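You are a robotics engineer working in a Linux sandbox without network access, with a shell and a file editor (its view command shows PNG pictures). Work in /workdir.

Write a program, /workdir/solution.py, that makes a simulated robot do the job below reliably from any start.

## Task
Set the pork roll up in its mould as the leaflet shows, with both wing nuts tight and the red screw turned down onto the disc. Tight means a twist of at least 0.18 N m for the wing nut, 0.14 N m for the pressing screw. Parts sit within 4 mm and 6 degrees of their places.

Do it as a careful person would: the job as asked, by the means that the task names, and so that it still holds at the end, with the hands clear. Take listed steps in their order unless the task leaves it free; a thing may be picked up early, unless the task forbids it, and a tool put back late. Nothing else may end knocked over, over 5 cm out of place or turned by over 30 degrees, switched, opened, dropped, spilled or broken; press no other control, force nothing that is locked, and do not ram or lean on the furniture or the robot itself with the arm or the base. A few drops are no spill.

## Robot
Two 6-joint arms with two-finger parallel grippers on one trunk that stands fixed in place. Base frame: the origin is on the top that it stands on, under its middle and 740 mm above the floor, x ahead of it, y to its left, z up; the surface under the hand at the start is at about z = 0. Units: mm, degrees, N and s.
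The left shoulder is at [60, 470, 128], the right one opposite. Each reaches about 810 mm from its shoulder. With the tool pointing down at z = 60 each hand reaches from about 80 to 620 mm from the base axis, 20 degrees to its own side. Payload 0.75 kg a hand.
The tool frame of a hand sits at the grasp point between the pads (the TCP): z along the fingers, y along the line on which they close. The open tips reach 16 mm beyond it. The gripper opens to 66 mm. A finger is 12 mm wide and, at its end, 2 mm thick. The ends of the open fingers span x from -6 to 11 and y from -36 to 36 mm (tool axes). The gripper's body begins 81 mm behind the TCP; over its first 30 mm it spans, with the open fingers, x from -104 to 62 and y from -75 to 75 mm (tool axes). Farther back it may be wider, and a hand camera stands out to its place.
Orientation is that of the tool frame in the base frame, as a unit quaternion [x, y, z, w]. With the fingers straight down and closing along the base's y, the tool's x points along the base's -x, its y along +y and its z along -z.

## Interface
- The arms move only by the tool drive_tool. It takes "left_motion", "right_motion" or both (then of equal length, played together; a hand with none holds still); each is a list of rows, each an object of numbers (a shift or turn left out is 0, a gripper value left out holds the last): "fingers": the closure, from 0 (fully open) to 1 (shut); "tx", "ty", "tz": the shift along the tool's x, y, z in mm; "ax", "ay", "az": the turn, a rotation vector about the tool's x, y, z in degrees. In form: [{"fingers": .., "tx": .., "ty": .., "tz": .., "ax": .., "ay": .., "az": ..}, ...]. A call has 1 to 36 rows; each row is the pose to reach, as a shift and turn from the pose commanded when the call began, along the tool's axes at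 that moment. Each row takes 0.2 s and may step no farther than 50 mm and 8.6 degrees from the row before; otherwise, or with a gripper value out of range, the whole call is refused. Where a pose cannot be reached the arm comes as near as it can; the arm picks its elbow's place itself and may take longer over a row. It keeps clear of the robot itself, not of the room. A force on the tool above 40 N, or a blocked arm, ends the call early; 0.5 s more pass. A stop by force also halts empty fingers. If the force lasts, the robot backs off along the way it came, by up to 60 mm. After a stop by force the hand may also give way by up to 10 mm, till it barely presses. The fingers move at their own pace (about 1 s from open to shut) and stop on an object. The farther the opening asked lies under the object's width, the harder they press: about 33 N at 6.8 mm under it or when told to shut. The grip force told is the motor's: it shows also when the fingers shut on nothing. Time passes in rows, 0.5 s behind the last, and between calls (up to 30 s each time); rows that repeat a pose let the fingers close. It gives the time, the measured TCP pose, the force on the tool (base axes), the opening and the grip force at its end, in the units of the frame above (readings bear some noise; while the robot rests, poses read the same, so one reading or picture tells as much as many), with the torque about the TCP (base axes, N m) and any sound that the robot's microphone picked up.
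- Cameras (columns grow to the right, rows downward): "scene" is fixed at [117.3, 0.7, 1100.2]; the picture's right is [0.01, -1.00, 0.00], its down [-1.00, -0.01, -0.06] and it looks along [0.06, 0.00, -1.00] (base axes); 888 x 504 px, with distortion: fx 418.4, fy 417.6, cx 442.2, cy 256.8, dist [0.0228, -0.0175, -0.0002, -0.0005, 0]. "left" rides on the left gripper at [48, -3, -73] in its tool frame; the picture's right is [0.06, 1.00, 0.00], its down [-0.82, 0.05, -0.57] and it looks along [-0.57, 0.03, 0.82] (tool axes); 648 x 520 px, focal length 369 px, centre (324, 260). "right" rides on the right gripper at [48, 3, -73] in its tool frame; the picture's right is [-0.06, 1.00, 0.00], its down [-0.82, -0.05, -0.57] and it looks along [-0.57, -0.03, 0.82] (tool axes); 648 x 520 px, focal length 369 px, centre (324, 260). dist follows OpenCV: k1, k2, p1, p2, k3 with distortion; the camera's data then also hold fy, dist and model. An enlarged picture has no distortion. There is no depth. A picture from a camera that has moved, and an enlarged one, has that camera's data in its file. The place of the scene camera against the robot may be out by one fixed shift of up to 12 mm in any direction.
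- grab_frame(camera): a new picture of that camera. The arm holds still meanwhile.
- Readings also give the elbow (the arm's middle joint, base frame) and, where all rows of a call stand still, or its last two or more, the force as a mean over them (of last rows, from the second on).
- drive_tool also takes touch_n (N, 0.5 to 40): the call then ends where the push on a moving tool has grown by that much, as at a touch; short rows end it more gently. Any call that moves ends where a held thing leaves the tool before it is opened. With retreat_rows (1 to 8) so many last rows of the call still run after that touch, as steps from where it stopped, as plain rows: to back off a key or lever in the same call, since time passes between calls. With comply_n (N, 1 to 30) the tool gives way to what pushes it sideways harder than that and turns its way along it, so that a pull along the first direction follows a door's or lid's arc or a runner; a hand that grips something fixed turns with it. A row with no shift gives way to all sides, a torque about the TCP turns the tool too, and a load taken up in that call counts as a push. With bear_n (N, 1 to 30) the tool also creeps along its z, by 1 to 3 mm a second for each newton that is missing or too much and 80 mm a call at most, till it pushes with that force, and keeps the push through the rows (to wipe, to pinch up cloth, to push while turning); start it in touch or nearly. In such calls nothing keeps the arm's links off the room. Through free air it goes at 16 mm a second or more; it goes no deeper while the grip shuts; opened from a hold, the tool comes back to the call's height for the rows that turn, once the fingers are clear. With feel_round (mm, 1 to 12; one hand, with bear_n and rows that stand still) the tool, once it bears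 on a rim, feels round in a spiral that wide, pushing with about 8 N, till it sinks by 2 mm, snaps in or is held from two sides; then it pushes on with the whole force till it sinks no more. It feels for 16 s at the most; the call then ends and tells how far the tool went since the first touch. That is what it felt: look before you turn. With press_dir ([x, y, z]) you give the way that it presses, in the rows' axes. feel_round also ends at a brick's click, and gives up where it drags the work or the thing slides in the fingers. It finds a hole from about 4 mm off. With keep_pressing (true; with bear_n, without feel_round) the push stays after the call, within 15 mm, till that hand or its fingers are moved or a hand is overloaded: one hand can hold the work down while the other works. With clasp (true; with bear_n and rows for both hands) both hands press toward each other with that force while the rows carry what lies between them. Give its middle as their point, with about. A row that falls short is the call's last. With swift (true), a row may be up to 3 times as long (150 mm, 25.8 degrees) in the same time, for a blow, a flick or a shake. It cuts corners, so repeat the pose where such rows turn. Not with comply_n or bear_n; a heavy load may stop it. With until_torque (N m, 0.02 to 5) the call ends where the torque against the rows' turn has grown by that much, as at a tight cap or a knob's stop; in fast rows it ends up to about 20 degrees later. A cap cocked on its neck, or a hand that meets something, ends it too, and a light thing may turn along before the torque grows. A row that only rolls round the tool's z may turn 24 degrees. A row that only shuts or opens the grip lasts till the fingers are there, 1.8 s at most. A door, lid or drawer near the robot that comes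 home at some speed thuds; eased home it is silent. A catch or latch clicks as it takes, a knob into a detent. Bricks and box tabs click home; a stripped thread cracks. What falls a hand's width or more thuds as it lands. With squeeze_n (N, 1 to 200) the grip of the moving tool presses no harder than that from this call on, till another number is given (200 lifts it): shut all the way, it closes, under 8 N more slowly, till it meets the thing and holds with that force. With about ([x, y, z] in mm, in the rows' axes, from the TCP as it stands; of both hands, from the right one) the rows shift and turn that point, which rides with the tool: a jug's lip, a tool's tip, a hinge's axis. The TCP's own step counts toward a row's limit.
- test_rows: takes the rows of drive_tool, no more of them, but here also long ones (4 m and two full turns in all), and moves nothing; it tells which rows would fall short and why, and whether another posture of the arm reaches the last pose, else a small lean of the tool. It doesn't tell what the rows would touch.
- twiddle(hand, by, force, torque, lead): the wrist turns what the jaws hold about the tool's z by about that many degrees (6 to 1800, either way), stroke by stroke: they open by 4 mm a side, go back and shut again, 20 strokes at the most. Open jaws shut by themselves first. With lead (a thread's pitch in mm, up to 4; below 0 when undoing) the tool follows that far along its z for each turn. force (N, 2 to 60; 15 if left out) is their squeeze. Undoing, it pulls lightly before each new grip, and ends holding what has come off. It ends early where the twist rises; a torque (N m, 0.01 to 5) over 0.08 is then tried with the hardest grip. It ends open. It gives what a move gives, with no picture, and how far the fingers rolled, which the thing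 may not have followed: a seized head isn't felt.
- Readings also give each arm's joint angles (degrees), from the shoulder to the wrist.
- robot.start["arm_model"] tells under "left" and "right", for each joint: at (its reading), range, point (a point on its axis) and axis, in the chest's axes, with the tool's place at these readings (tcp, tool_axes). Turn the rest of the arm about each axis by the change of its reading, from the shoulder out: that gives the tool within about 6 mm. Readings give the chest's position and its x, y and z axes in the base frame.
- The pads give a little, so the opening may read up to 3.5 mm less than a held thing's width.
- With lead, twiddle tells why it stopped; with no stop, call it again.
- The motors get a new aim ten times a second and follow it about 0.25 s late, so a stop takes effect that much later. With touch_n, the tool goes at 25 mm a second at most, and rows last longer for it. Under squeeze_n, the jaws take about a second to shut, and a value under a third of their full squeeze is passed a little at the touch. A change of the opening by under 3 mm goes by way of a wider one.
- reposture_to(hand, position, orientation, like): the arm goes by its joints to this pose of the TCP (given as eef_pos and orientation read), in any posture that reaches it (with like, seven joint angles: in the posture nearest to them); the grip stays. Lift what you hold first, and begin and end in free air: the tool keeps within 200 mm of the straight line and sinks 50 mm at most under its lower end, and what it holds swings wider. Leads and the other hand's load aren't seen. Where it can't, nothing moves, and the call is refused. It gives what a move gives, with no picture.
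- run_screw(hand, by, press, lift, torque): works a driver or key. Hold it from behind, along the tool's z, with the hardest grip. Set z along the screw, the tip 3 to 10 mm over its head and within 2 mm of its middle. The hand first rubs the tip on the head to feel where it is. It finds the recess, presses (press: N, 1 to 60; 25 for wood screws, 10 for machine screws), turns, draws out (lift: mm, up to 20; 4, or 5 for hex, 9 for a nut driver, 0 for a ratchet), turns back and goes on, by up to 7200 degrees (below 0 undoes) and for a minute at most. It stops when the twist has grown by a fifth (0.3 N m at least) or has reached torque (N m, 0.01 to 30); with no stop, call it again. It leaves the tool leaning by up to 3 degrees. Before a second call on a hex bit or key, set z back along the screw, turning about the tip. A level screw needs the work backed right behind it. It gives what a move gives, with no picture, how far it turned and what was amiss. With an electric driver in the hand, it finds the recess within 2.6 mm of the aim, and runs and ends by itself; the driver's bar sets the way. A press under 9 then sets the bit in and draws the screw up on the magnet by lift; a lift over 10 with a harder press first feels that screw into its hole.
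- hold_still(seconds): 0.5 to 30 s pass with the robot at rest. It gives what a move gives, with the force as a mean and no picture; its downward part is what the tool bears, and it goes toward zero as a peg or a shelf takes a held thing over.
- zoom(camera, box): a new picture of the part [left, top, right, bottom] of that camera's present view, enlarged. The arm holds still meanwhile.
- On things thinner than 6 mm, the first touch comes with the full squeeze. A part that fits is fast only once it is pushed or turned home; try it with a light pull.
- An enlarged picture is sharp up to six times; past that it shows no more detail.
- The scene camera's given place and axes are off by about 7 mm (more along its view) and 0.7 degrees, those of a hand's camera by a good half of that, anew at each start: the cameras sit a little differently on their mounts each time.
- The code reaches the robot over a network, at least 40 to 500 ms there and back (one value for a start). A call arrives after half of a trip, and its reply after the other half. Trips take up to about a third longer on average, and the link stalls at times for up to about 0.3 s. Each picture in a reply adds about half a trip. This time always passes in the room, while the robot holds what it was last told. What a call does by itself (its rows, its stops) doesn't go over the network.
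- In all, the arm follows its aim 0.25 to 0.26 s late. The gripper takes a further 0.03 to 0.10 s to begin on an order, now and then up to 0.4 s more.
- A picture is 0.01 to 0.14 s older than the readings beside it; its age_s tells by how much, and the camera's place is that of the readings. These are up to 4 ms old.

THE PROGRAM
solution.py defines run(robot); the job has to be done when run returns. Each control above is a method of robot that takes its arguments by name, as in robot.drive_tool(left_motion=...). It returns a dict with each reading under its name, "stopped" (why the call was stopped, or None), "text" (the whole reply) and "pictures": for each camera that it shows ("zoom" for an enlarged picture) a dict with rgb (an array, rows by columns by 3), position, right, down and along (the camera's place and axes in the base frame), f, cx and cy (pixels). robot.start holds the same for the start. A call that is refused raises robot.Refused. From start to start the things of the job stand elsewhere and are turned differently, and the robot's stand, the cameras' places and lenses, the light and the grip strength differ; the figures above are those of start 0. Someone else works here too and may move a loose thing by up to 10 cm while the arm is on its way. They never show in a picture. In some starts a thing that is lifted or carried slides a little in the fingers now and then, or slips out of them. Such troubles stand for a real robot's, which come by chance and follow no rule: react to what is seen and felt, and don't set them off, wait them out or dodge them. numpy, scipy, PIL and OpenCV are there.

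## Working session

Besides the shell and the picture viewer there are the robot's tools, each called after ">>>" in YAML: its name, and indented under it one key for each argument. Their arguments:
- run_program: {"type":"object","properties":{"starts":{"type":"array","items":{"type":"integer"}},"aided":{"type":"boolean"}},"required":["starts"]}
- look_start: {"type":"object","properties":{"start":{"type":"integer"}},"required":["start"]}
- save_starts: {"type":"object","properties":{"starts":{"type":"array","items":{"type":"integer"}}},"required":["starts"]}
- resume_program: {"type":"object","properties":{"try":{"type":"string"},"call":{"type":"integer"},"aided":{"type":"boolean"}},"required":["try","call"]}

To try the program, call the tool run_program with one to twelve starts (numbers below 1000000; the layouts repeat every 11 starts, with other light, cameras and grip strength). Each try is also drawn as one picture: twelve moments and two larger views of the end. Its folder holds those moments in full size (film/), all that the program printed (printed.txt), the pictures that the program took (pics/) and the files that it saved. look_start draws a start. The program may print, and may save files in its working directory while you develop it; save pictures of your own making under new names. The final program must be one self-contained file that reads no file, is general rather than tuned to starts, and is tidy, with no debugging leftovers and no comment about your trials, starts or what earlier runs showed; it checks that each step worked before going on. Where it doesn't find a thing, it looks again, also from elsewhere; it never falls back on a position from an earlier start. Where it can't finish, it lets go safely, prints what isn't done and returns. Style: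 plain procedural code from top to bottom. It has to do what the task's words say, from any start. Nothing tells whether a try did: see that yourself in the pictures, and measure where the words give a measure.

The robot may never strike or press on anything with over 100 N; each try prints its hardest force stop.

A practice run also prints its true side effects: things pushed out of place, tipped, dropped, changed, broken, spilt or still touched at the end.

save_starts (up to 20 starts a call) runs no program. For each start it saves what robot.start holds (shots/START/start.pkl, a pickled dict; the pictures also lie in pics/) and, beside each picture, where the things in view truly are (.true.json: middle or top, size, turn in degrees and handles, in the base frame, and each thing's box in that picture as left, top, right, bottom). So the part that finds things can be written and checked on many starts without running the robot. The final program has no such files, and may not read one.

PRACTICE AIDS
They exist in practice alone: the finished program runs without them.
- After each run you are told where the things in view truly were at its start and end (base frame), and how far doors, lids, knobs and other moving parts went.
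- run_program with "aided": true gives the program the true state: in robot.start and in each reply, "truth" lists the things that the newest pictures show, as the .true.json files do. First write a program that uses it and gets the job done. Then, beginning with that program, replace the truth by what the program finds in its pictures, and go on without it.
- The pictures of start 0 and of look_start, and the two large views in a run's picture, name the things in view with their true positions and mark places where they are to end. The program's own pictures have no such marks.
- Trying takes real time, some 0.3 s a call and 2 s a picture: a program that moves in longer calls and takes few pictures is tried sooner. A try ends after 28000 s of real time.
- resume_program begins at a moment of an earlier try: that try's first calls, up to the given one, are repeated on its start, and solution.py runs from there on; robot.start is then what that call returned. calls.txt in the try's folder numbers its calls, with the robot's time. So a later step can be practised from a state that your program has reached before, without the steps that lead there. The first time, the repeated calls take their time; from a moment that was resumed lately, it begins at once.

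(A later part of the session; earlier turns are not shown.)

>>> run_program:
  starts: [4]
  aided: true

```text
start 4: the program crashed; ended at 134 s after 56 calls; force stops 0; side effects: gio tube is still touched; picture: runs/018_start4/film.png
truly, at the start (base frame, mm): mould tube middle [348.0, 158.0, 55.0], turned -122.0 degrees; wrapped pork roll middle [145.0, 249.0, 50.0], turned -92.0 degrees; pressing disc middle [139.0, 352.0, 13.0], turned -75.0 degrees; mould crossbar middle [131.0, -204.0, 5.0], turned -70.0 degrees; wing nut middle [339.0, -206.0, 12.0], turned -81.0 degrees; wing nut middle [200.0, -354.0, 12.0], turned -83.0 degrees; pressing screw middle [314.0, -455.0, 44.0], turned -117.0 degrees; mould base middle [240.0, -60.0, 83.0], turned -90.0 degrees; screw block middle [314.0, -455.0, 18.0], turned -117.0 degrees; leaflet middle [698.0, -21.0, 133.0], turned -85.0 degrees
truly, at the end (base frame, mm): mould tube middle [349.0, 157.0, 79.0], turned -123.0 degrees; wrapped pork roll middle [145.0, 249.0, 50.0], turned -92.0 degrees; pressing disc middle [139.0, 352.0, 13.0], turned -75.0 degrees; mould crossbar middle [131.0, -204.0, 5.0], turned -70.0 degrees; wing nut middle [339.0, -206.0, 12.0], turned -81.0 degrees; wing nut middle [200.0, -354.0, 12.0], turned -83.0 degrees; pressing screw middle [314.0, -455.0, 44.0], turned -117.0 degrees; screw block middle [314.0, -455.0, 18.0], turned -117.0 degrees; mould base middle [240.0, -60.0, 83.0], turned -90.0 degrees; leaflet middle [698.0, -21.0, 133.0], turned -85.0 degrees
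Traceback (most recent call last):
  File "solution.py", line 16, in run
    h=bring(job,th,seat_at(job,0,z,m)); release(job,h,turned_like(th.kind,job.base.pose@shift(z=zz),held_pose(job,h))); th.fitted=True
  File "/workdir/src/g_take.py", line 156, in bring
    pose = put(job, hand, stop or seat)
  File "/workdir/src/g_take.py", line 106, in put
    travel(job, hand, shift(z=seat.mouth + 14) @ pose @ inv(thing.in_hand))
    ~~~~~~^^^^^^^^^^^^^^^^^^^^^^^^^^^^^^^^^^^^^^^^^^^^^^^^^^^^^^^^^^^^^^^^^
  File "/workdir/src/d_arm.py", line 204, in travel
    raise Trouble(f"the {hand} hand has no clear way")
dv.Trouble: the left hand has no clear way
```

```bash
cd /workdir; cat runs/018*/log.txt | grep -v sight | tr -s ' ' | cut -c1-175
```

```text
[5] missing []
[27] right 11 [ 0.5 -0.13 -0.28 0.02 -0.46 3.03 0. 0. -1.87 -0.18 0.19 -0.14 -1.09 -5.36 -8.19 -0.21 -0.44 0.26] [238.82 -58.56 0. ]
[42] left 7 [-0.53 0.17 0.03 0.99 -0.14 0.29 -4.66 1.6 -1.1 0.33 -0.25 0.2 -1.88 0.25 -0.93 -0.32 0.23 0. ] [238.82 -58.56 0. ]
[42] SAVED cal
[42] plan tube left 2 lean 8 None
[45] measure tube view 45 share 0.95 205 moved [-1.02 -0.65 0.59 0.01 -0. 0. ] at [344.26 160.68 0.55] tilt 0.01
[48] measure tube view 48 share 0.92 238 moved [-0.19 0.43 0.15 0.01 0. 0. ] at [344.43 161.11 0.7 ] tilt 0.02
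[53] shut left pos [346.37 158.13 107.8 ] off [ 1.19 -2.17 0.49] [ 0.26 -0.46 0.01] F [ 2. -1.2 -1.2] T [-0.13 -0.05 0.03] open 57.6 21.0 q6 1.1
[54] in hand (kept 0.35) tube view 54 share 0.58 263 moved [-1.14 0.13 1.09 -0.22 -0.01 0. ] at [345.69 160.53 -0.21] tilt 0.24
[56] in hand (kept 0.48) tube view 56 share 0.61 262 moved [ 0.5 0.11 -0.4 -0.49 0.66 0. ] at [345.65 161.56 24.02] tilt 0.81
```

```bash
cd /workdir; wc -l src/*.py dev/dv.py solution.py; cat src/a_head.py src/b_shapes.py src/b2_parts.py
```

```text
   70 src/a_head.py
   52 src/b2_parts.py
   48 src/b_shapes.py
  135 src/c_fit.py
  251 src/d_arm.py
  148 src/e_look.py
  125 src/e_mfind.py
   95 src/f_handle.py
  162 src/g_take.py
   65 dev/dv.py
   22 solution.py
 1173 total
"""Sets a pork roll up in its mould: tube, roll, disc, crossbar, wing nuts, pressing screw.

Units are mm and degrees. Poses are 4x4 matrices in the frame of the table; a part's own
frame has its origin in the middle of its foot, z up and x along its length.
"""
from types import SimpleNamespace

import cv2
import numpy as np
from numpy.linalg import inv, norm
from scipy.optimize import least_squares
from scipy.spatial import ConvexHull
from scipy.spatial.transform import Rotation

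HANDS = ("left", "right")
OTHER = {"left": "right", "right": "left"}
SIDE = {"left": 1, "right": -1}


# ---------------------------------------------------------------- poses

def frame(position=(0, 0, 0), axes=np.eye(3)):
    pose = np.eye(4)
    pose[:3, :3], pose[:3, 3] = axes, position
    return pose


def shift(x=0, y=0, z=0):
    return frame((x, y, z))


def spin(axis, degrees):
    c, s = np.cos(np.radians(degrees)), np.sin(np.radians(degrees))
    i, j = {"x": (1, 2), "y": (2, 0), "z": (0, 1)}[axis]
    pose = np.eye(4)
    pose[i, i], pose[i, j], pose[j, i], pose[j, j] = c, -s, s, c
    return pose


def from_six(six):
    """The pose for a shift and a rotation vector."""
    return frame(six[:3], cv2.Rodrigues(np.radians(np.array(six[3:6], float)))[0])


def to_six(pose):
    return np.r_[pose[:3, 3], Rotation.from_matrix(pose[:3, :3]).as_rotvec(degrees=True)]


def carried(pose, points):
    return np.asarray(points, float) @ pose[:3, :3].T + pose[:3, 3]


def heading(vector):
    return np.degrees(np.arctan2(vector[1], vector[0]))


def wrapped(degrees, period=360):
    return (degrees + period / 2) % period - period / 2


def tilt(pose):
    """The angle between a pose's z and the vertical."""
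    return np.degrees(np.arccos(np.clip(pose[2, 2], -1, 1)))


def downward(position, yaw=0, lean=0):
    """A tool pose with the fingers down and the camera looking toward yaw."""
    return shift(*position) @ spin("z", yaw) @ spin("y", 180 + lean)


# ---------------------------------------------------------------- shapes

def solid(corners, tint=None, outline=True):
    """A convex body. Its tint weighs red, green and blue so that it stands out from its ground."""
    hull = ConvexHull(corners)
    return SimpleNamespace(corners=hull.points[hull.vertices], tint=tint, outline=outline,
                           low=hull.min_bound, high=hull.max_bound, planes=np.unique(hull.equations.round(5), axis=0))


def turned(profile, x=0, sides=40):
    """The corners of a round body from its (radius, height) pairs."""
    angles = np.arange(sides) * 2 * np.pi / sides
    return [(x + r * np.cos(a), r * np.sin(a), z) for r, z in profile for a in angles]


def box(half_x, half_y, low, high):
    return [(x, y, z) for x in (-half_x, half_x) for y in (-half_y, half_y) for z in (low, high)]


def rounded_box(half, radius):
    angles = np.radians([0, 30, 60, 90])
    ball = np.array([(np.cos(a) * np.cos(b), np.sin(a) * np.cos(b), np.sin(b)) for a in angles for b in angles])
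    corner = np.array(half) - radius + radius * ball
    return np.vstack([corner * signs for signs in box(1, 1, -1, 1)])


def circle(radius, z, x=0, count=36):
    """Points on a sharp edge, each with the edge's direction."""
    a = (np.arange(count) + 0.5) * 2 * np.pi / count
    return np.c_[x + radius * np.cos(a), radius * np.sin(a), 0 * a + z, -np.sin(a), np.cos(a), 0 * a]


def line(start, end, count):
    start, way = np.array(start, float), np.subtract(end, start)
    return np.c_[start + np.outer((np.arange(count) + 0.5) / count, way), np.tile(way / norm(way), (count, 1))]


def rectangle(half_x, half_y, z, spacing=4):
    corners = [(half_x, -half_y, z), (half_x, half_y, z), (-half_x, half_y, z), (-half_x, -half_y, z)]
    return np.vstack([line(corners[i - 1], corners[i], int(2 * (half_x, half_y)[i % 2] / spacing)) for i in range(4)])


def shape(solids, edges=(), tinted=()):
    """A thing's bodies and sharp edges. Tinted edges run anticlockwise round a face that is not blue."""
    rows = [np.c_[e, np.tile(tint, (len(e), 1))] for group, tint in ((edges, (0, 0, 0)), (tinted, NOT_BLUE)) for e in group]
    return SimpleNamespace(solids=solids, edges=np.vstack([np.zeros((0, 9)), *rows]))


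BRASS, RED, GREEN, NOT_BLUE = (0.6, 0.2, -1), (1, -1, 0), (0, 0.6, -1), (1.4, 0, -1.4)
POST_X, PLATE_TOP, SHOULDER, STUD_TOP = 56, 14, 147, 166
TUBE_LENGTH, ROLL_LENGTH, DISC_HEIGHT, BAR_HEIGHT, SCREW_FOOT = 110, 100, 26.7, 10, 8
ROUND = ("tube", "roll", "disc")


def wing(side):
    rim = [(7, 2.6), (18.2, 9.1), (19, 10.3), (19.3, 22), (18.2, 23.3), (13.2, 24.1), (12.1, 23.4), (7, 11.6)]
    return [(side * x, y, z) for x, z in rim for y in (-1.8, 1.8)]


SHAPES = {
    "base": shape(
        [solid(box(85, 55, 3, 12.7), outline=False), solid(turned([(36, 12), (36, 20)]), outline=False)]
        + [solid(turned([(7.4, 14), (7.4, 146.6)], x)) for x in (-POST_X, POST_X)]
        + [solid(turned([(3.9, 147), (3.9, 165), (3, 166)], x), outline=False) for x in (-POST_X, POST_X)],
        [circle(32.2, 21.5), circle(36, 21.5)]
        + [circle(r, z, x, 20) for x in (-POST_X, POST_X) for r, z in ((7.4, 146.65), (3, STUD_TOP))],
        [rectangle(85, 55, 12.7)]),
    "tube": shape([solid(turned([(29.5, 0), (29.5, TUBE_LENGTH)]))], [circle(28.25, TUBE_LENGTH, 0, 60), circle(29.5, TUBE_LENGTH, 0, 60)]),
    "roll": shape([solid(turned([(21, 0), (25, 4), (25, 96), (21, ROLL_LENGTH)]), GREEN)], [circle(21, ROLL_LENGTH)]),
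    "disc": shape([solid(turned([(25.7, 0), (25.7, 4.5)]), outline=False), solid(turned([(9, 4.5), (9, 25.7), (8.1, DISC_HEIGHT)]))],
                  [circle(8.1, DISC_HEIGHT, 0, 20)], [circle(25.7, 4.5, 0, 120)]),
    "crossbar": shape([solid(box(72, 14, 0, BAR_HEIGHT), outline=False)],
                      [rectangle(71.95, 13.85, BAR_HEIGHT, 3), circle(6.75, BAR_HEIGHT, 0, 24),
                       circle(5, BAR_HEIGHT, -POST_X, 20), circle(5, BAR_HEIGHT, POST_X, 20)]),
    "nut": shape([solid(turned([(8.5, 0), (9, 0.5), (9, 11.9), (8.5, 12.4)]), BRASS), solid(wing(1), BRASS), solid(wing(-1), BRASS)],
                 [circle(4.4, 12.4, 0, 20)]),
    "screw": shape([solid(turned([(6, 0), (6, 57)]), outline=False), solid(rounded_box((28.85, 7.25, 8.75), 4.5) + (0, 0, 63.3), RED)]),
    "block": shape([solid(turned([(50, 0), (50, 36)], sides=12))]),
}
TUBE_WALL = [solid(carried(spin("z", angle) @ shift(28.4), box(0.6, 7.7, 0, TUBE_LENGTH))) for angle in range(0, 360, 30)]


def finger_edges(opening):
    """The fingers' edges that a hand's own camera sees, in the tool frame."""
    edges = []
    for side in (1, -1):
        far, near, root, back, flank = [(x, side * (opening / 2 + y), z) for x, y, z in (
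            (-1.55, 0.08, 16.3), (8.37, 0.08, 16.3), (-22.1, 5.85, -40), (8.37, 1.97, 16.3), (13.65, 13.6, -10))]
        edges += [line(far, root, 40), line(far, near, 8)[1:-1], line(back, flank, 25)[1:]]
    return shape([], edges)


def finger_screens(opening, tool):
    """The bodies of the fingers, each with its place, as they block the view."""
    blade = [(x, y, 16.5) for x in (-1.6, 8.4) for y in (0, 2.1)] + [(x, y, -30) for x in (-18.5, 17.8) for y in (4.8, 23)]
    heel = [(x, y, z) for x, z in ((-19, -30), (18, -30), (30, -43), (32, -70), (-30, -70)) for y in (6, 27)]
    return [(solid(np.multiply(corners, (1, side, 1))), tool @ shift(y=side * opening / 2))
            for side in (1, -1) for corners in (blade, heel)]
```

```bash
cd /workdir; cat src/c_fit.py src/d_arm.py
```

```text
# ---------------------------------------------------------------- fitting shapes to pictures

def pixels(view, points):
    """Where points of the table frame lie in a view."""
    p = carried(inv(view.pose), points)
    return view.centre + view.f * p[:, :2] / np.maximum(p[:, 2:], 1)


def in_picture(view, spots, margin):
    return np.all((spots > margin) & (spots < np.array(view.image.shape[1::-1]) - margin), axis=1)


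def blocked(points, eye, body, grow):
    """Which points a convex body, grown by so much, hides from the eye."""
    height = points @ body.planes[:, :3].T + body.planes[:, 3] - grow
    slope = (eye - points) @ body.planes[:, :3].T
    cross = -height / np.where(abs(slope) < 1e-9, 1e-9, slope)
    enter = np.where(slope < 0, cross, 0).max(axis=1, initial=0)
    leave = np.where(slope >= 0, cross, 1).min(axis=1, initial=1)
    return enter < leave


def outline(view, pose, body, spacing):
    """Points on a convex body's silhouette, anticlockwise, as rows of point, direction and tint."""
    spots = pixels(view, carried(pose, body.corners))
    order = cv2.convexHull(spots.astype(np.float32), clockwise=True, returnPoints=False).ravel()
    order = np.r_[order, order[0]]
    corners, run = body.corners[order], np.r_[0, np.cumsum(norm(np.diff(spots[order], axis=0), axis=1))]
    at = np.arange(1, run[-1], max(spacing, run[-1] / 300))
    i = np.searchsorted(run, at) - 1
    way = corners[i + 1] - corners[i]
    points = corners[i] + way * ((at - run[i]) / (run[i + 1] - run[i]))[:, None]
    return np.c_[points, way / norm(way, axis=1)[:, None], np.tile(body.tint or (0, 0, 0), (len(at), 1))]


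def visible_edges(view, form, pose, screens):
    """The shape's edge points that the view can show, as rows of point, direction and tint."""
    eye = (inv(pose) @ view.pose)[:3, 3]
    groups = [(form.edges, None)] + [(outline(view, pose, b, 6), b) for b in form.solids if b.outline]
    rows = []
    for edge, owner in groups:
        points, seen = edge[:, :3], np.ones(len(edge), bool)
        for body in form.solids:
            if body is not owner:
                alike = owner and owner.tint and owner.tint == body.tint
                seen &= ~blocked(points + 2 * (points - eye) if alike else points, eye, body, -0.2)
        rows.append(edge[seen])
    rows = np.vstack(rows)
    rows = rows[in_picture(view, pixels(view, carried(pose, rows[:, :3])), 3)]
    for body, place in [*screens, *view.screens]:
        rows = rows[~blocked(carried(inv(place) @ pose, rows[:, :3]), (inv(place) @ view.pose)[:3, 3], body, 0.5)]
    return rows


def edge_pixels(view, pose, rows):
    """The pixels of edge points and the edges' outward normals there."""
    spots = pixels(view, carried(pose, rows[:, :3]))
    along = pixels(view, carried(pose, rows[:, :3] + 0.1 * rows[:, 3:6])) - spots
    return spots, along[:, ::-1] * (-1, 1) / (norm(along, axis=1)[:, None] + 1e-9)


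def contrast(view, spots, normals, tints, offsets):
    """How sharply the picture changes at these offsets along each normal."""
    grid = spots[:, None] + offsets[:, None] * normals[:, None] - 0.5
    along = normals[:, None, ::-1] * (1, -1)
    colours = sum(cv2.remap(view.image, (grid + k * along).astype(np.float32), None, cv2.INTER_LINEAR,
                            borderMode=cv2.BORDER_REPLICATE) for k in (-1, 0, 1)) / 3
    change = colours[:, :-2] - colours[:, 2:]
    return np.where(tints.any(axis=1)[:, None], 2 * np.einsum("ijk,ik->ij", change, tints), norm(change, axis=2))


def nearest_edges(view, spots, normals, tints, reach):
    """For each pixel, the offset of the likeliest edge along its normal, and whether there is one."""
    offsets = np.arange(-reach - 1.5, reach + 1.6, 0.5)
    strength, offsets = contrast(view, spots, normals, tints, offsets), offsets[2:-2]
    left, middle, right = strength[:, :-2], strength[:, 1:-1], strength[:, 2:]
    peak = (middle >= left) & (middle > right) & (middle > 5)
    score = np.sqrt(middle * peak) * np.exp(-0.5 * (offsets / reach) ** 2)
    best = np.arange(len(spots)), score.argmax(axis=1)
    fine = 0.25 * (left[best] - right[best]) / np.minimum(left[best] - 2 * middle[best] + right[best], -1e-6)
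    return offsets[best[1]] + np.clip(fine, -0.5, 0.5), peak[best]


def best_shift(view, form, pose, screens, reach):
    """The shift in the picture, within reach pixels, that lays the shape's edges on the picture's."""
    rows = visible_edges(view, form, pose, screens)
    if len(rows) < 10:
        return np.zeros(2)
    spots, normals = edge_pixels(view, pose, rows)
    stride = max(1, reach / 20)
    smooth = cv2.GaussianBlur(view.image, (0, 0), stride)
    slope_x, slope_y = (cv2.Sobel(smooth, cv2.CV_32F, *d) * stride / 8 for d in ((1, 0), (0, 1)))
    shifts = np.stack(np.meshgrid(*[np.arange(-reach, reach + 0.1, stride)] * 2), axis=-1).reshape(-1, 2)
    grid = (spots + shifts[:, None] - 0.5).astype(np.float32)
    change = -(cv2.remap(slope_x, grid, None, cv2.INTER_NEAREST) * normals[:, :1]
               + cv2.remap(slope_y, grid, None, cv2.INTER_NEAREST) * normals[:, 1:])
    strength = np.where(rows[:, 6:].any(axis=1), 2 * (change * rows[:, 6:]).sum(axis=2), norm(change, axis=2))
    return shifts[np.clip(strength, 0, 20).sum(axis=1).argmax()]


def fit(views, form, pose, doubt, screens=(), reaches=(10, 7, 5, 3, 2), pivot=np.eye(4)):
    """Moves a shape till its edges lie on those in the views.

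    doubt tells how far the given pose may be out, as shifts and turns about the pivot in the shape's
    frame. The result holds the pose, the share of edge points that were found, and its information.
    """
    six, prior = np.zeros(6), np.diag(1 / np.square(doubt, dtype=float))
    moved = lambda change: pose @ pivot @ from_six(change) @ inv(pivot)
    information, share, count = prior, 0, 0
    for reach in reaches:
        targets, count = [], 0
        for view in views:
            rows = visible_edges(view, form, moved(six), screens)
            if len(rows):
                spots, normals = edge_pixels(view, moved(six), rows)
                offsets, found = nearest_edges(view, spots, normals, rows[:, 6:], reach)
                targets.append((view, rows[found, :3], (spots + offsets[:, None] * normals)[found], normals[found]))
                count += len(rows)
        if count < 10:
            return SimpleNamespace(pose=pose, share=0, count=count, information=prior)

        def misses(change):
            place = moved(change)
            return np.concatenate([((pixels(v, carried(place, p)) - q) * n).sum(axis=1) for v, p, q, n in targets])

        for scale in (1, 0.5, 0.3, 0.3):
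            miss = misses(six)
            slopes = np.array([(misses(six + 0.01 * e) - miss) / 0.01 for e in np.eye(6)]).T
            weights = 1 / (1 + (miss / (scale * reach)) ** 2) ** 2 / max(1, reach / 2) ** 2
            information = slopes.T @ (slopes * weights[:, None]) + prior
            six = six - np.linalg.solve(information, slopes.T @ (weights * miss) + prior @ six)
        share = np.sum(abs(misses(six)) < 1.2) / count
    return SimpleNamespace(pose=moved(six), share=share, count=count, information=information)


# ---------------------------------------------------------------- the arms' geometry

UPPER_ARM, FOREARM, WRIST, TIP = np.array([60, 0, 300]), 300, 200, 16.3
JOINT_LOW, JOINT_HIGH = np.array([-172, -100, 28, -172, 12, -171]), np.array([172, 66, 172, 172, 122, 171])


def shoulder(hand):
    return np.array([60, 470 * SIDE[hand], 128])


def links(hand, joints):
    """The poses of elbow, wrist and tool for six joint angles."""
    turn = -SIDE[hand]
    elbow = shift(*shoulder(hand)) @ spin("z", turn * joints[0]) @ spin("y", joints[1]) @ shift(*UPPER_ARM)
    wrist = elbow @ spin("y", joints[2]) @ shift(z=FOREARM) @ spin("z", turn * joints[3])
    return elbow, wrist, wrist @ spin("y", joints[4]) @ spin("z", turn * joints[5]) @ shift(z=WRIST)


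def joints_for(hand, tool):
    """The joint angles for a tool pose, with the elbow up. Beyond reach the arm is stretched."""
    turn, upper = -SIDE[hand], norm(UPPER_ARM)
    wrist = tool[:3, 3] - WRIST * tool[:3, 2] - shoulder(hand)
    span, crook = norm(wrist), np.degrees(np.arctan2(UPPER_ARM[0], UPPER_ARM[2]))
    corner = lambda a, b, c: np.degrees(np.arccos(np.clip((a * a + b * b - c * c) / (2 * a * b), -1, 1)))
    lift = np.degrees(np.arccos(wrist[2] / span)) - corner(upper, span, FOREARM) - crook
    bend = 180 - corner(upper, FOREARM, span) + crook
    rest = inv(spin("z", heading(wrist)) @ spin("y", lift + bend)) @ tool
    return np.array([turn * heading(wrist), lift, bend, turn * heading(rest[:3, 2]), tilt(rest),
                     turn * heading(rest[2, :3] * (-1, 1, 1))])


def joints_to_read(job, hand, tool):
    """The joint readings at which the tool truly has this pose."""
    error = job.error[hand]
    return joints_for(hand, inv(from_six(error[6:12])) @ tool) - error[:6]


def correction(hand, joints, error):
    """What turns a pose that the motors tell into the true one, for joint offsets and a misplaced stand."""
    return from_six(error[6:12]) @ links(hand, joints + error[:6])[2] @ inv(links(hand, joints)[2])


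def in_reach(joints):
    return bool(np.all((joints > JOINT_LOW) & (joints < JOINT_HIGH)))


def read_joints(job, hand):
    return np.delete(job.reading[hand + "_joint angles"], 2)


def read_tool(job, hand):
    return frame(job.reading[hand + "_eef_pos"], Rotation.from_quat(job.reading[hand + "_orientation"]).as_matrix())


def tool_pose(job, hand):
    return correction(hand, read_joints(job, hand), job.error[hand]) @ read_tool(job, hand)


def opening(job, hand):
    return job.reading[hand + "_opening"]


# ---------------------------------------------------------------- clearance

BODY_BALLS = np.array([(x, y, -94, 14) for x in (-12, 12) for y in np.linspace(-63, 63, 7)]
                      + [(50, 0, -76, 15), (-80, -9, -119, 31), (-80, 9, -119, 31), (-42, 0, -122, 18)]
                      + [(0, 0, z, 42) for z in (-135, -170, -205)])
FIXTURES = [(solid(turned([(r, 0), (r, top)], sides=12)), shift(x, y)) for x, y, r, top in (
    (0, 0, 58, 45), (0, 0, 32, 700), (60, 470, 100, 20), (60, 470, 58, 150), (60, -470, 100, 20), (60, -470, 58, 150))]


def arm_balls(job, hand, joints, gap, loaded=True):
    """Balls (x, y, z, radius) that fill the gripper, the forearm and what the hand holds."""
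    error = job.error[hand]
    elbow, wrist, tool = (from_six(error[6:12]) @ link for link in links(hand, joints + error[:6]))
    fingers = [(3.4 - 0.08 * d + k * (3.5 + 0.12 * d), side * (gap / 2 + 1 + 0.27 * d), TIP - d, 1.5 + 0.17 * d)
               for d in (3, 10, 20, 33, 50, 68) for k in (-1, 0, 1) for side in (1, -1)]
    balls = np.vstack([fingers, BODY_BALLS])
    balls[:, :3] = carried(tool, balls[:, :3])
    forearm = np.c_[np.linspace(wrist[:3, 3], elbow[:3, 3], 7), np.full(7, 36)]
    if not (loaded and job.held[hand]):
        return np.vstack([balls, forearm])
    load = filling(job.held[hand].kind)
    return np.vstack([balls, forearm, np.c_[carried(tool @ job.held[hand].in_hand, load[:, :3]), load[:, 3]]])


def filling(kind):
    """Balls that roughly fill a part, in its own frame."""
    ring = lambda radius, heights, ball: [(*p, ball) for p in turned([(radius - ball, z) for z in heights], sides=12)]
    return np.array({"tube": ring(29.5, np.linspace(5, 105, 8), 6), "roll": ring(25, np.linspace(6, 94, 7), 6),
                     "disc": ring(26, [3], 3), "nut": [(-13, 0, 16, 8), (13, 0, 16, 8), (0, 0, 8, 9)],
                     "crossbar": [(x, y, 5, 6) for x in np.linspace(-67, 67, 13) for y in (-9, 9)],
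                     "screw": [(0, 0, z, 6) for z in range(6, 60, 10)] + [(x, 0, 64, 8) for x in (-22, -11, 11, 22)]}[kind])


def bodies(job, without=()):
    """The bodies of all things whose places are known, each with its place."""
    return [(body, thing.pose) for thing in job.things if thing.pose is not None and not any(thing is t for t in without)
            for body in (TUBE_WALL if thing.kind == "tube" else SHAPES[thing.kind].solids)]


def clearance(job, hand, postures, gap, without=(), alone=False):
    """The least room that the arm has in these postures; alone, its load and the other arm are left out."""
    balls = np.vstack([arm_balls(job, hand, joints, gap, not alone) for joints in postures])
    room = 40
    if not alone:
        other = arm_balls(job, OTHER[hand], read_joints(job, OTHER[hand]), 66)
        room = min(room, (norm(balls[:, None, :3] - other[:, :3], axis=2) - balls[:, 3:] - other[:, 3]).min() - 15)
    for body, place in FIXTURES + bodies(job, [*without, job.held[hand]]):
        near = (balls[:, :3] - place[:3, 3]) @ place[:3, :3]
        close = np.maximum(body.low - near, near - body.high).max(axis=1) - balls[:, 3] < room
        if close.any():
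            room = min(room, ((near[close] @ body.planes[:, :3].T + body.planes[:, 3]).max(axis=1) - balls[close, 3]).min())
    return room


# ---------------------------------------------------------------- moving

class Trouble(Exception):
    """A step did not work."""


def call(job, control, **arguments):
    reply = getattr(job.robot, control)(**arguments)
    if "left_eef_pos" in reply:
        job.reading = reply
    return reply


def drive(job, hand, aims, fingers=None, **options):
    """Sends poses, as the motors tell them, as rows. Gives the reason if the call stopped early."""
    rows = [dict(zip(("tx", "ty", "tz", "ax", "ay", "az"), to_six(inv(job.aim[hand]) @ aim).round(3).tolist())) for aim in aims]
    for row, gap in zip(rows, fingers or ()):
        row["fingers"] = float(np.clip(1 - gap / 66, 0, 1))
    stopped = call(job, "drive_tool", **{hand + "_motion": rows}, **options)["stopped"]
    lost = stopped or "bear_n" in options or "comply_n" in options
    job.aim[hand] = read_tool(job, hand) if lost else aims[-1]
    return stopped


def set_fingers(job, hand, gap, **options):
    drive(job, hand, [job.aim[hand]] * 2, [gap] * 2, **options)


def between(hand, postures, stride, turn=7):
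    """Postures along a way through the given ones, so close that each step is a row."""
    steps = [postures[0]]
    for start, end in zip(postures, postures[1:]):
        probes = [links(hand, q)[2] for q in np.linspace(start, end, 9)]
        moves = np.array([to_six(inv(a) @ b) for a, b in zip(probes, probes[1:])])
        count = 8 * max(norm(moves[:, :3], axis=1).max() / stride, norm(moves[:, 3:], axis=1).max() / turn)
        steps += list(np.linspace(start, end, int(count) + 2)[1:])
    return steps


def follow(job, hand, postures, **options):
    aims = [links(hand, joints)[2] for joints in postures]
    for first in range(0, len(aims), 35):
        rows = aims[first:first + 35]
        stopped = drive(job, hand, rows + rows[-1:], **options)
        if stopped:
            return stopped
        if norm(read_tool(job, hand)[:3, 3] - rows[-1][:3, 3]) > 45:
            job.aim[hand] = read_tool(job, hand)
            return "the arm fell short"
    return None


def straight(job, hand, start, end, stride):
    """The postures along a straight line between two tool poses."""
    way = to_six(inv(start) @ end)
    count = int(max(norm(way[:3]) / stride, norm(way[3:]) / 6)) + 1
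    return [joints_to_read(job, hand, start @ from_six(way * k / count)) for k in range(1, count + 1)]


def aimed_pose(job, hand):
    return correction(hand, read_joints(job, hand), job.error[hand]) @ job.aim[hand]


def travel(job, hand, goal):
    """Moves the tool to a pose by the lowest way that keeps well clear of everything."""
    start, gap = aimed_pose(job, hand), opening(job, hand)
    first, last = joints_for(hand, job.aim[hand]), joints_to_read(job, hand, goal)
    at_ends = [clearance(job, hand, [q], gap) for q in (first, last)]
    tucks = [0, 12, 25]
    best = None
    for height in (0, 120, 160, 200, 230, 260, 290, 320):
        rise, fall = ([q for q in straight(job, hand, end, shift(z=max(0, height - end[2, 3])) @ end, 25) if in_reach(q)]
                      for end in (start, goal))
        rise, fall = [first] + rise, fall[::-1] + [last]
        for tuck in tucks:
            middle = (rise[-1] + fall[0]) / 2 + np.array([0, -1, 1, 0, 0, 0]) * tuck
            way = between(hand, rise + [middle] * (tuck > 0) + fall, 25 if job.held[hand] else 40)
            ends = [min(20, min(at_ends[0] + norm(way_point - start[:3, 3]) / 5, at_ends[1] + norm(way_point - goal[:3, 3]) / 5) - 3)
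                    for way_point in (links(hand, q + job.error[hand][:6])[2][:3, 3] for q in way)]
            spare = min(clearance(job, hand, [q], gap) - need for q, need in zip(way, ends))
            if (not tuck or in_reach(middle)) and (best is None or spare > best[0]):
                best = spare, way
            if best[0] >= 0:
                break
        if best[0] >= 0:
            break
    if best[0] < -12:
        raise Trouble(f"the {hand} hand has no clear way")
    stopped = follow(job, hand, best[1][1:])
    if stopped:
        raise Trouble(f"the {hand} hand was stopped on its way: {stopped}")
    sense = np.tanh((best[1][-1] - best[1][max(-3, -len(best[1]))]) / 0.5)
    job.sag[hand] = joints_for(hand, job.aim[hand]) - joints_for(hand, read_tool(job, hand)) - 0.7 * sense * play(last)


def play(joints):
    """How far each joint trails its command, by friction."""
    return np.array([0.08, 0.5 + joints[1] / 140, 0.33, 0.2, 0.24, 0.08])


def lead_along(job, hand, postures, touching=False, **options):
    """Moves through postures, leading each joint by its play. Gives the reason if it stopped early.

    In free air it also learns by how much each joint sags under its command.
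    """
    now = joints_for(hand, read_tool(job, hand))
    way = np.array(postures) + now - joints_to_read(job, hand, tool_pose(job, hand))
    lead, width = joints_for(hand, job.aim[hand]) - now, play(now)
    sag = job.sag[hand] if touching else np.clip(job.sag[hand], lead - width, lead + width)
    senses = np.tanh((np.diff([now, *way], axis=0) * len(way) / 0.08) ** 3)
    for row, sense in zip(way, senses):
        lead = (1 - abs(sense)) * np.clip(lead, sag - width, sag + width) + abs(sense) * sag + sense * width
        row += lead
    stopped = follow(job, hand, between(hand, [joints_for(hand, job.aim[hand]), *way], 45, 8.3)[1:], **options)
    if not (touching or stopped):
        lead = joints_for(hand, job.aim[hand]) - joints_for(hand, read_tool(job, hand))
        job.sag[hand] = np.where(abs(senses[-1]) > 0.9, lead - senses[-1] * width, sag)
    return stopped


def glide(job, hand, goal, stride=4, touching=False):
    """Moves the tool straight and slowly to a pose."""
    stopped = lead_along(job, hand, straight(job, hand, tool_pose(job, hand), goal, stride), touching)
    if stopped:
        raise Trouble(f"the {hand} hand was stopped: {stopped}")


def settle(job, hand, goal, within=0.7, point=(0, 0, TIP), tries=8):
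    """Nudges the tool till a point of it rests at its goal. Gives what is left sideways."""
    for attempt in range(tries + 1):
        tool = tool_pose(job, hand)
        off, turn = carried(goal, point) - carried(tool, point), norm(to_six(inv(tool) @ goal)[3:])
        if attempt == tries or (norm(off[:2]) < within * (1 + attempt / 8) and abs(off[2]) < 1.5 and turn < 1):
            return norm(off[:2])
        glide(job, hand, shift(z=-off[2] * (abs(off[2]) < 1.2)) @ goal, 2.5)
```

```bash
cd /workdir; cat src/e_look.py src/e_mfind.py
```

```text
# ---------------------------------------------------------------- looking

def told_pose(picture):
    axes = Rotation.from_matrix(np.c_[picture["right"], picture["down"], picture["along"]]).as_matrix()
    return frame(picture["position"], axes)


def make_view(job, camera, picture):
    view = SimpleNamespace(camera=camera, told=told_pose(picture), pose=told_pose(picture), f=picture["f"], screens=[],
                           centre=np.array([picture["cx"], picture["cy"]]),
                           image=cv2.GaussianBlur(picture["rgb"].astype(np.float32), (0, 0), 0.8))
    if camera in HANDS:
        view.joints, view.tool = read_joints(job, camera), tool_pose(job, camera)
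        view.pose = correction(camera, view.joints, job.error[camera]) @ view.told @ from_six(job.error[camera][12:])
        view.screens = finger_screens(opening(job, camera), view.tool)
    else:
        view.pose = job.scene_error @ view.told
    return view


def look(job, camera, points=None, margin=25, most=3):
    """A new view from a camera, enlarged up to so many times round the points if any are given."""
    if points is None:
        return make_view(job, camera, call(job, "grab_frame", camera=camera)["pictures"][camera])
    whole = make_view(job, camera, job.robot.start["pictures"][camera])
    if camera in HANDS:
        whole.pose = whole.tool @ job.mount[camera] @ from_six(job.error[camera][12:])
    size = np.array(whole.image.shape[1::-1])
    spots = np.clip(pixels(whole, points), 0, size)
    half = size / 2 * np.clip(((np.ptp(spots, axis=0) + 2 * margin) / size).max(), 1 / most, 0.99)
    middle = np.clip((spots.min(axis=0) + spots.max(axis=0)) / 2, half, size - half)
    window = [int(round(v)) for v in (*(middle - half), *(middle + half))]
    return make_view(job, camera, call(job, "zoom", camera=camera, box=window)["pictures"]["zoom"])


def corners_of(thing, pose=None):
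    return carried(thing.pose if pose is None else pose, np.vstack([b.corners for b in SHAPES[thing.kind].solids]))


def shifted_in(view, pose, point, by):
    """The pose moved across the line of sight so that a point of it shifts by so many pixels."""
    depth = carried(inv(view.pose) @ pose, point)[2]
    return shift(*(view.pose[:3, :2] @ by * depth / view.f)) @ pose


# ---------------------------------------------------------------- calibrating the arms on the mould's base

ERROR_DOUBT = np.array([1.5, 1, 1, 4, 2, 4] + [15, 15, 8] + [0.7] * 3 + [6] * 3 + [0.5] * 3)
SIGHTING_FLOOR = np.diag(np.square([0.25] * 3 + [0.05] * 3))
SIGHTING_POSES = ((130, 0, 250, 0, 0), (120, -55, 245, 0, 0), (250, -40, 230, -12, 10), (320, 0, 235, -20, 0),
                  (240, 35, 230, -10, -10), (120, 55, 245, 0, 0), (95, 105, 235, 0, 0), (70, 0, 235, 18, 0),
                  (95, -105, 235, 0, 0), (170, -20, 215, -25, -12), (190, 20, 280, 5, 12))


def solve_errors(job, hand):
    """Fits the joints' offsets, the stand's place and the camera's mount to all sightings so far."""
    def misses(error):
        mount, parts = from_six(error[12:]), [error / ERROR_DOUBT]
        for s in job.sightings[hand]:
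            camera = correction(hand, s.joints, error) @ s.told @ mount
            parts.append(s.weight @ to_six(inv(job.base.pose) @ camera @ s.base))
        parts += [to_six(inv(seen) @ job.mount[hand] @ mount) / 0.4 for seen in job.mounts_seen[hand]]
        return np.concatenate(parts)

    job.error[hand] = least_squares(misses, job.error[hand], loss="soft_l1", f_scale=2, x_scale=ERROR_DOUBT).x


def sight_base(job, view, reach):
    """Measures where the base lies in a hand's view, and keeps that for the calibration."""
    hand, form = view.camera, SHAPES["base"]
    view.pose = correction(hand, view.joints, job.error[hand]) @ view.told @ from_six(job.error[hand][12:])
    view.screens = finger_screens(66, view.pose @ inv(job.mount[hand] @ from_six(job.error[hand][12:])))
    by = best_shift(view, form, job.base.pose, [], reach)
    pose = view.pose @ from_six([0, 0, 0, *np.degrees(by[::-1] * (-1, 1) / view.f), 0]) @ inv(view.pose) @ job.base.pose
    result = fit([view], form, pose, [reach / 2] * 3 + [reach / 8] * 3, bodies(job, [job.base]) if reach < 10 else [],
                 [r for r in (14, 10, 8, 6, 4, 3, 2) if r <= reach])
    note(job, "sight", job.base, view, result, [])
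    if result.share > 0.6 and result.count > 120:
        weight = np.linalg.cholesky(inv(inv(result.information) + SIGHTING_FLOOR)).T
        job.sightings[hand].append(SimpleNamespace(joints=view.joints, told=view.told, weight=weight, base=inv(view.pose) @ result.pose))


def sight_fingers(job, view):
    """Measures how the camera sits on its gripper, from the open fingers in its view."""
    bare = SimpleNamespace(**{**vars(view), "screens": []})
    form = finger_edges(66)
    tries = [view.tool @ shift(z=depth) for depth in (-8, -4, 0, 4, 8)]
    tries = [shifted_in(bare, pose, (3, 0, TIP), best_shift(bare, form, pose, [], 40)) for pose in tries]
    result = max((fit([bare], form, pose, [8] * 3 + [0.5] * 3) for pose in tries), key=lambda r: r.share)
    if result.share > 0.8:
        job.mounts_seen[view.camera].append(inv(result.pose) @ view.pose)


def calibrate(job, hand):
    """Looks at the base from all round, so that the hand's true pose follows from its readings."""
    centre, views = job.base.pose[:3, 3], []
    toward = heading(shoulder(hand) - centre)
    for distance, bearing, height, lean, roll in SIGHTING_POSES:
        position = carried(shift(*centre) @ spin("z", toward + bearing), (distance, 0, height))
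        goal = downward(position, toward + bearing + 180, lean) @ spin("x", roll)
        joints = joints_to_read(job, hand, goal)
        if not in_reach(joints) or clearance(job, hand, [joints], 66) < 22:
            continue
        travel(job, hand, goal)
        known = len(job.sightings[hand])
        views.append(look(job, hand, corners_of(job.base) if known > 1 and job.mounts_seen[hand] else None))
        if known < 2 or not job.mounts_seen[hand]:
            sight_fingers(job, views[-1])
        sight_base(job, views[-1], (100, 50, 25)[min(known, 2)])
        solve_errors(job, hand)
    for _ in range(2):
        job.sightings[hand] = []
        for view in views:
            sight_base(job, view, 6)
        solve_errors(job, hand)
    if len(job.sightings[hand]) < 4 or not job.mounts_seen[hand]:
        raise Trouble(f"the {hand} camera does not make out the base or its fingers")


def anchor_to_robot(job, hand):
    """Shifts the table's frame, which came from the scene camera, so that a calibrated arm stands at its place in it."""
    back = shift(*-job.error[hand][6:8])
    job.scene_error = back @ job.scene_error
    job.error[hand][6:8] = 0
    for thing in job.things:
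        thing.pose = None if thing.pose is None else back @ thing.pose


def park(job, hand):
    goal = downward((370, 470 * SIDE[hand], 255))
    if norm(tool_pose(job, hand)[:3, 3] - goal[:3, 3]) > 50:
        travel(job, hand, goal)


def new_job(robot):
    job = SimpleNamespace(robot=robot, reading=robot.start, things=[], held={h: None for h in HANDS},
                          error={h: np.zeros(18) for h in HANDS}, sightings={h: [] for h in HANDS},
                          mounts_seen={h: [] for h in HANDS}, sag={h: np.zeros(6) for h in HANDS}, scene_error=np.eye(4))
    job.aim = {h: read_tool(job, h) for h in HANDS}
    job.mount = {h: inv(job.aim[h]) @ told_pose(robot.start["pictures"][h]) for h in HANDS}
    return job


def new_thing(job, kind, pose=None):
    job.things.append(SimpleNamespace(kind=kind, pose=pose, in_hand=None, fitted=False))
    return job.things[-1]


# ---------------------------------------------------------------- finding things on the table

TABLE_LOW, TABLE_HIGH = np.array([-20, -600]), np.array([540, 600])
FOOTPRINTS = {  # material, the height of the outline, its half sizes, whether it is round
    "base": ("metal", 13, 85, 55, False), "crossbar": ("metal", 10, 72, 14, False), "disc": ("metal", 4.5, 26, 26, True),
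    "tube": ("rim", 110, 29, 29, True), "roll": ("green", 97, 25, 25, True), "nut": ("brass", 14, 19, 5, False),
    "screw": ("red", 66, 29, 8, False)}


def ramp(values, low, high):
    return np.clip((values - low) / (high - low), 0, 1)


def likeness(view, material):
    """How much each pixel of a view looks like the material, judged against the blue of the table."""
    logs = np.log(view.image + 6)
    blue = logs[..., 2] - logs[..., 0]
    logs -= np.median(logs[blue >= np.percentile(blue, 65)], axis=0)
    warm, red, bright = logs[..., 0] - logs[..., 2], logs[..., 0] - logs[..., 1], logs[..., 1]
    return {"metal": ramp(warm, 0.12, 0.3) * ramp(warm, 1, 0.75) * ramp(bright, -0.6, -0.2) * ramp(red, -0.05, 0.1),
            "brass": ramp(warm, 0.55, 0.85) * ramp(warm - 1.9 * red, 0.05, 0.25) * ramp(red, 0, 0.12),
            "green": ramp(warm, 0.25, 0.5) * ramp(red, 0.15, 0), "red": ramp(red, 0.75, 1), "rim": logs[..., 0]}[material]


def level_map(view, material, height, low, high, screens):
    """The likeness to a material on a level, a millimetre a pixel. What is hidden counts as doubtful."""
    grid = np.mgrid[low[0]:high[0], low[1]:high[1]].transpose(1, 2, 0)
    spots = pixels(view, np.c_[grid.reshape(-1, 2), np.full(grid.size // 2, height)]).reshape(grid.shape).astype(np.float32) - 0.5
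    free = np.ones(view.image.shape[:2], np.uint8)
    for body, place in [*screens, *view.screens]:
        hull = cv2.convexHull(pixels(view, carried(place, body.corners)).astype(np.int32))
        cv2.polylines(cv2.fillConvexPoly(free, hull, 0), [hull], True, 0, 7)
    values = cv2.remap(likeness(view, material).astype(np.float32), spots, None, cv2.INTER_LINEAR, borderMode=cv2.BORDER_REPLICATE)
    if material == "rim":
        values = ramp(cv2.morphologyEx(values, cv2.MORPH_TOPHAT, np.ones((5, 5))), 0.03, 0.2)
    return np.where(cv2.remap(free, spots, None, cv2.INTER_NEAREST), values, 0.3).astype(np.float32)


def template(kind, yaw):
    """Weights that favour the thing's footprint and count against a band round it."""
    material, _, half_x, half_y, is_round = FOOTPRINTS[kind]
    reach = int(np.hypot(half_x, half_y)) + 10
    u, v = np.mgrid[-reach:reach + 1, -reach:reach + 1]
    x, y = np.tensordot(spin("z", -yaw)[:2, :2], [u, v], 1)
    out = np.hypot(x, y) - half_x if is_round else np.maximum(abs(x) - half_x, abs(y) - half_y)
    if material == "rim":
        out = 2 * abs(out) - 2.4
    if kind == "nut":
        out = np.minimum(out + 2, np.hypot(x, y) - 9)
    inside, band = (out <= 0) & (out > -25), (out > 1.5) & (out < 10)
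    return (inside / inside.sum() - band / band.sum()).astype(np.float32)


def candidates(view, kind, low, high, screens, count=3):
    """The likeliest places of a standing thing within a patch of the table, as (score, pose)."""
    material, height, _, _, is_round = FOOTPRINTS[kind]
    foot = SCREW_FOOT * (kind == "screw")
    values, yaws = level_map(view, material, height + foot, low, high, screens), [0] if is_round else np.arange(-90, 90, 7.5)
    scores = np.array([cv2.filter2D(values, -1, template(kind, yaw), borderType=cv2.BORDER_CONSTANT) for yaw in yaws])
    best, found = scores.max(axis=0), []
    for _ in range(count):
        i, j = np.unravel_index(best.argmax(), best.shape)
        if best[i, j] > 0.4:
            found.append((best[i, j], shift(low[0] + i, low[1] + j, foot) @ spin("z", yaws[scores[:, i, j].argmax()])))
        best[max(0, i - 25):i + 26, max(0, j - 25):j + 26] = 0
    return found


def fit_standing(view, kind, pose, screens):
    """Fits a thing that stands on the table to a view."""
    lax = 1 if view.camera in HANDS else 3
    return fit([view], SHAPES[kind], pose, [6, 6, 0.3 * lax, 0.05, 0.05, 0.01 if kind in ROUND else 8], screens, (9, 6, 4, 3, 2))


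def spot(job, view, thing, low=TABLE_LOW, high=TABLE_HIGH):
    """The best match for a thing within a patch of the table that a view shows, as (merit, fit), or None."""
    low, high = np.maximum(low, TABLE_LOW).astype(int), np.minimum(high, TABLE_HIGH).astype(int)
    twins = [t.pose[:2, 3] for t in job.things if t.kind == thing.kind and t is not thing and t.pose is not None]
    matches, screens = [], bodies(job, [t for t in job.things if not t.fitted])
    for score, pose in candidates(view, thing.kind, low, high, screens):
        result = fit_standing(view, thing.kind, pose, screens)
        if result.share > 0.45 and score + result.share > 1.15 and all(norm(twin - result.pose[:2, 3]) > 15 for twin in twins):
            matches.append((score + result.share, result))
    return max(matches, key=lambda match: match[0], default=None)


def set_place(job, thing, pose):
    """Notes where a thing stands. The screw stands in its block."""
    thing.pose = pose
    if thing.kind == "screw":
        job.block.pose = shift(*pose[:2, 3])


def survey(job, things):
    """Looks for the things from the scene camera. Gives those that it does not show."""
    patches = [(np.array([TABLE_LOW[0], y - 250]), np.array([TABLE_HIGH[0], y + 250])) for y in (-350, 0, 350)]
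    views = [look(job, "scene", np.array(box(230, 200, 0, 60)) + (250, (low[1] + high[1]) / 2, 0), 5, 6) for low, high in patches]
    missing = []
    for thing in things:
        matches = [match for view, patch in zip(views, patches) if (match := spot(job, view, thing, *patch))]
        if matches:
            set_place(job, thing, max(matches, key=lambda match: match[0])[1].pose)
        else:
            missing.append(thing)
    return missing


def search(job, thing):
    """Looks for a thing all over the table, from the scene camera and then from the hands."""
    for hand in HANDS:
        park(job, hand)
    if not survey(job, [thing]):
        return
    for hand in HANDS:
        for x, y, yaw in ((250, 300, -45), (300, 150, -60), (330, 400, 0), (200, 200, -110), (300, 470, 60), (300, 300, -150)):
            goal = downward((x, y * SIDE[hand], 270), yaw * SIDE[hand], 12)
            if in_reach(joints_to_read(job, hand, goal)):
                travel(job, hand, goal)
                match = spot(job, look(job, hand), thing)
                if match:
                    return set_place(job, thing, match[1].pose)
        park(job, hand)
    raise Trouble(f"the {thing.kind} is nowhere to be seen standing on the table")
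```

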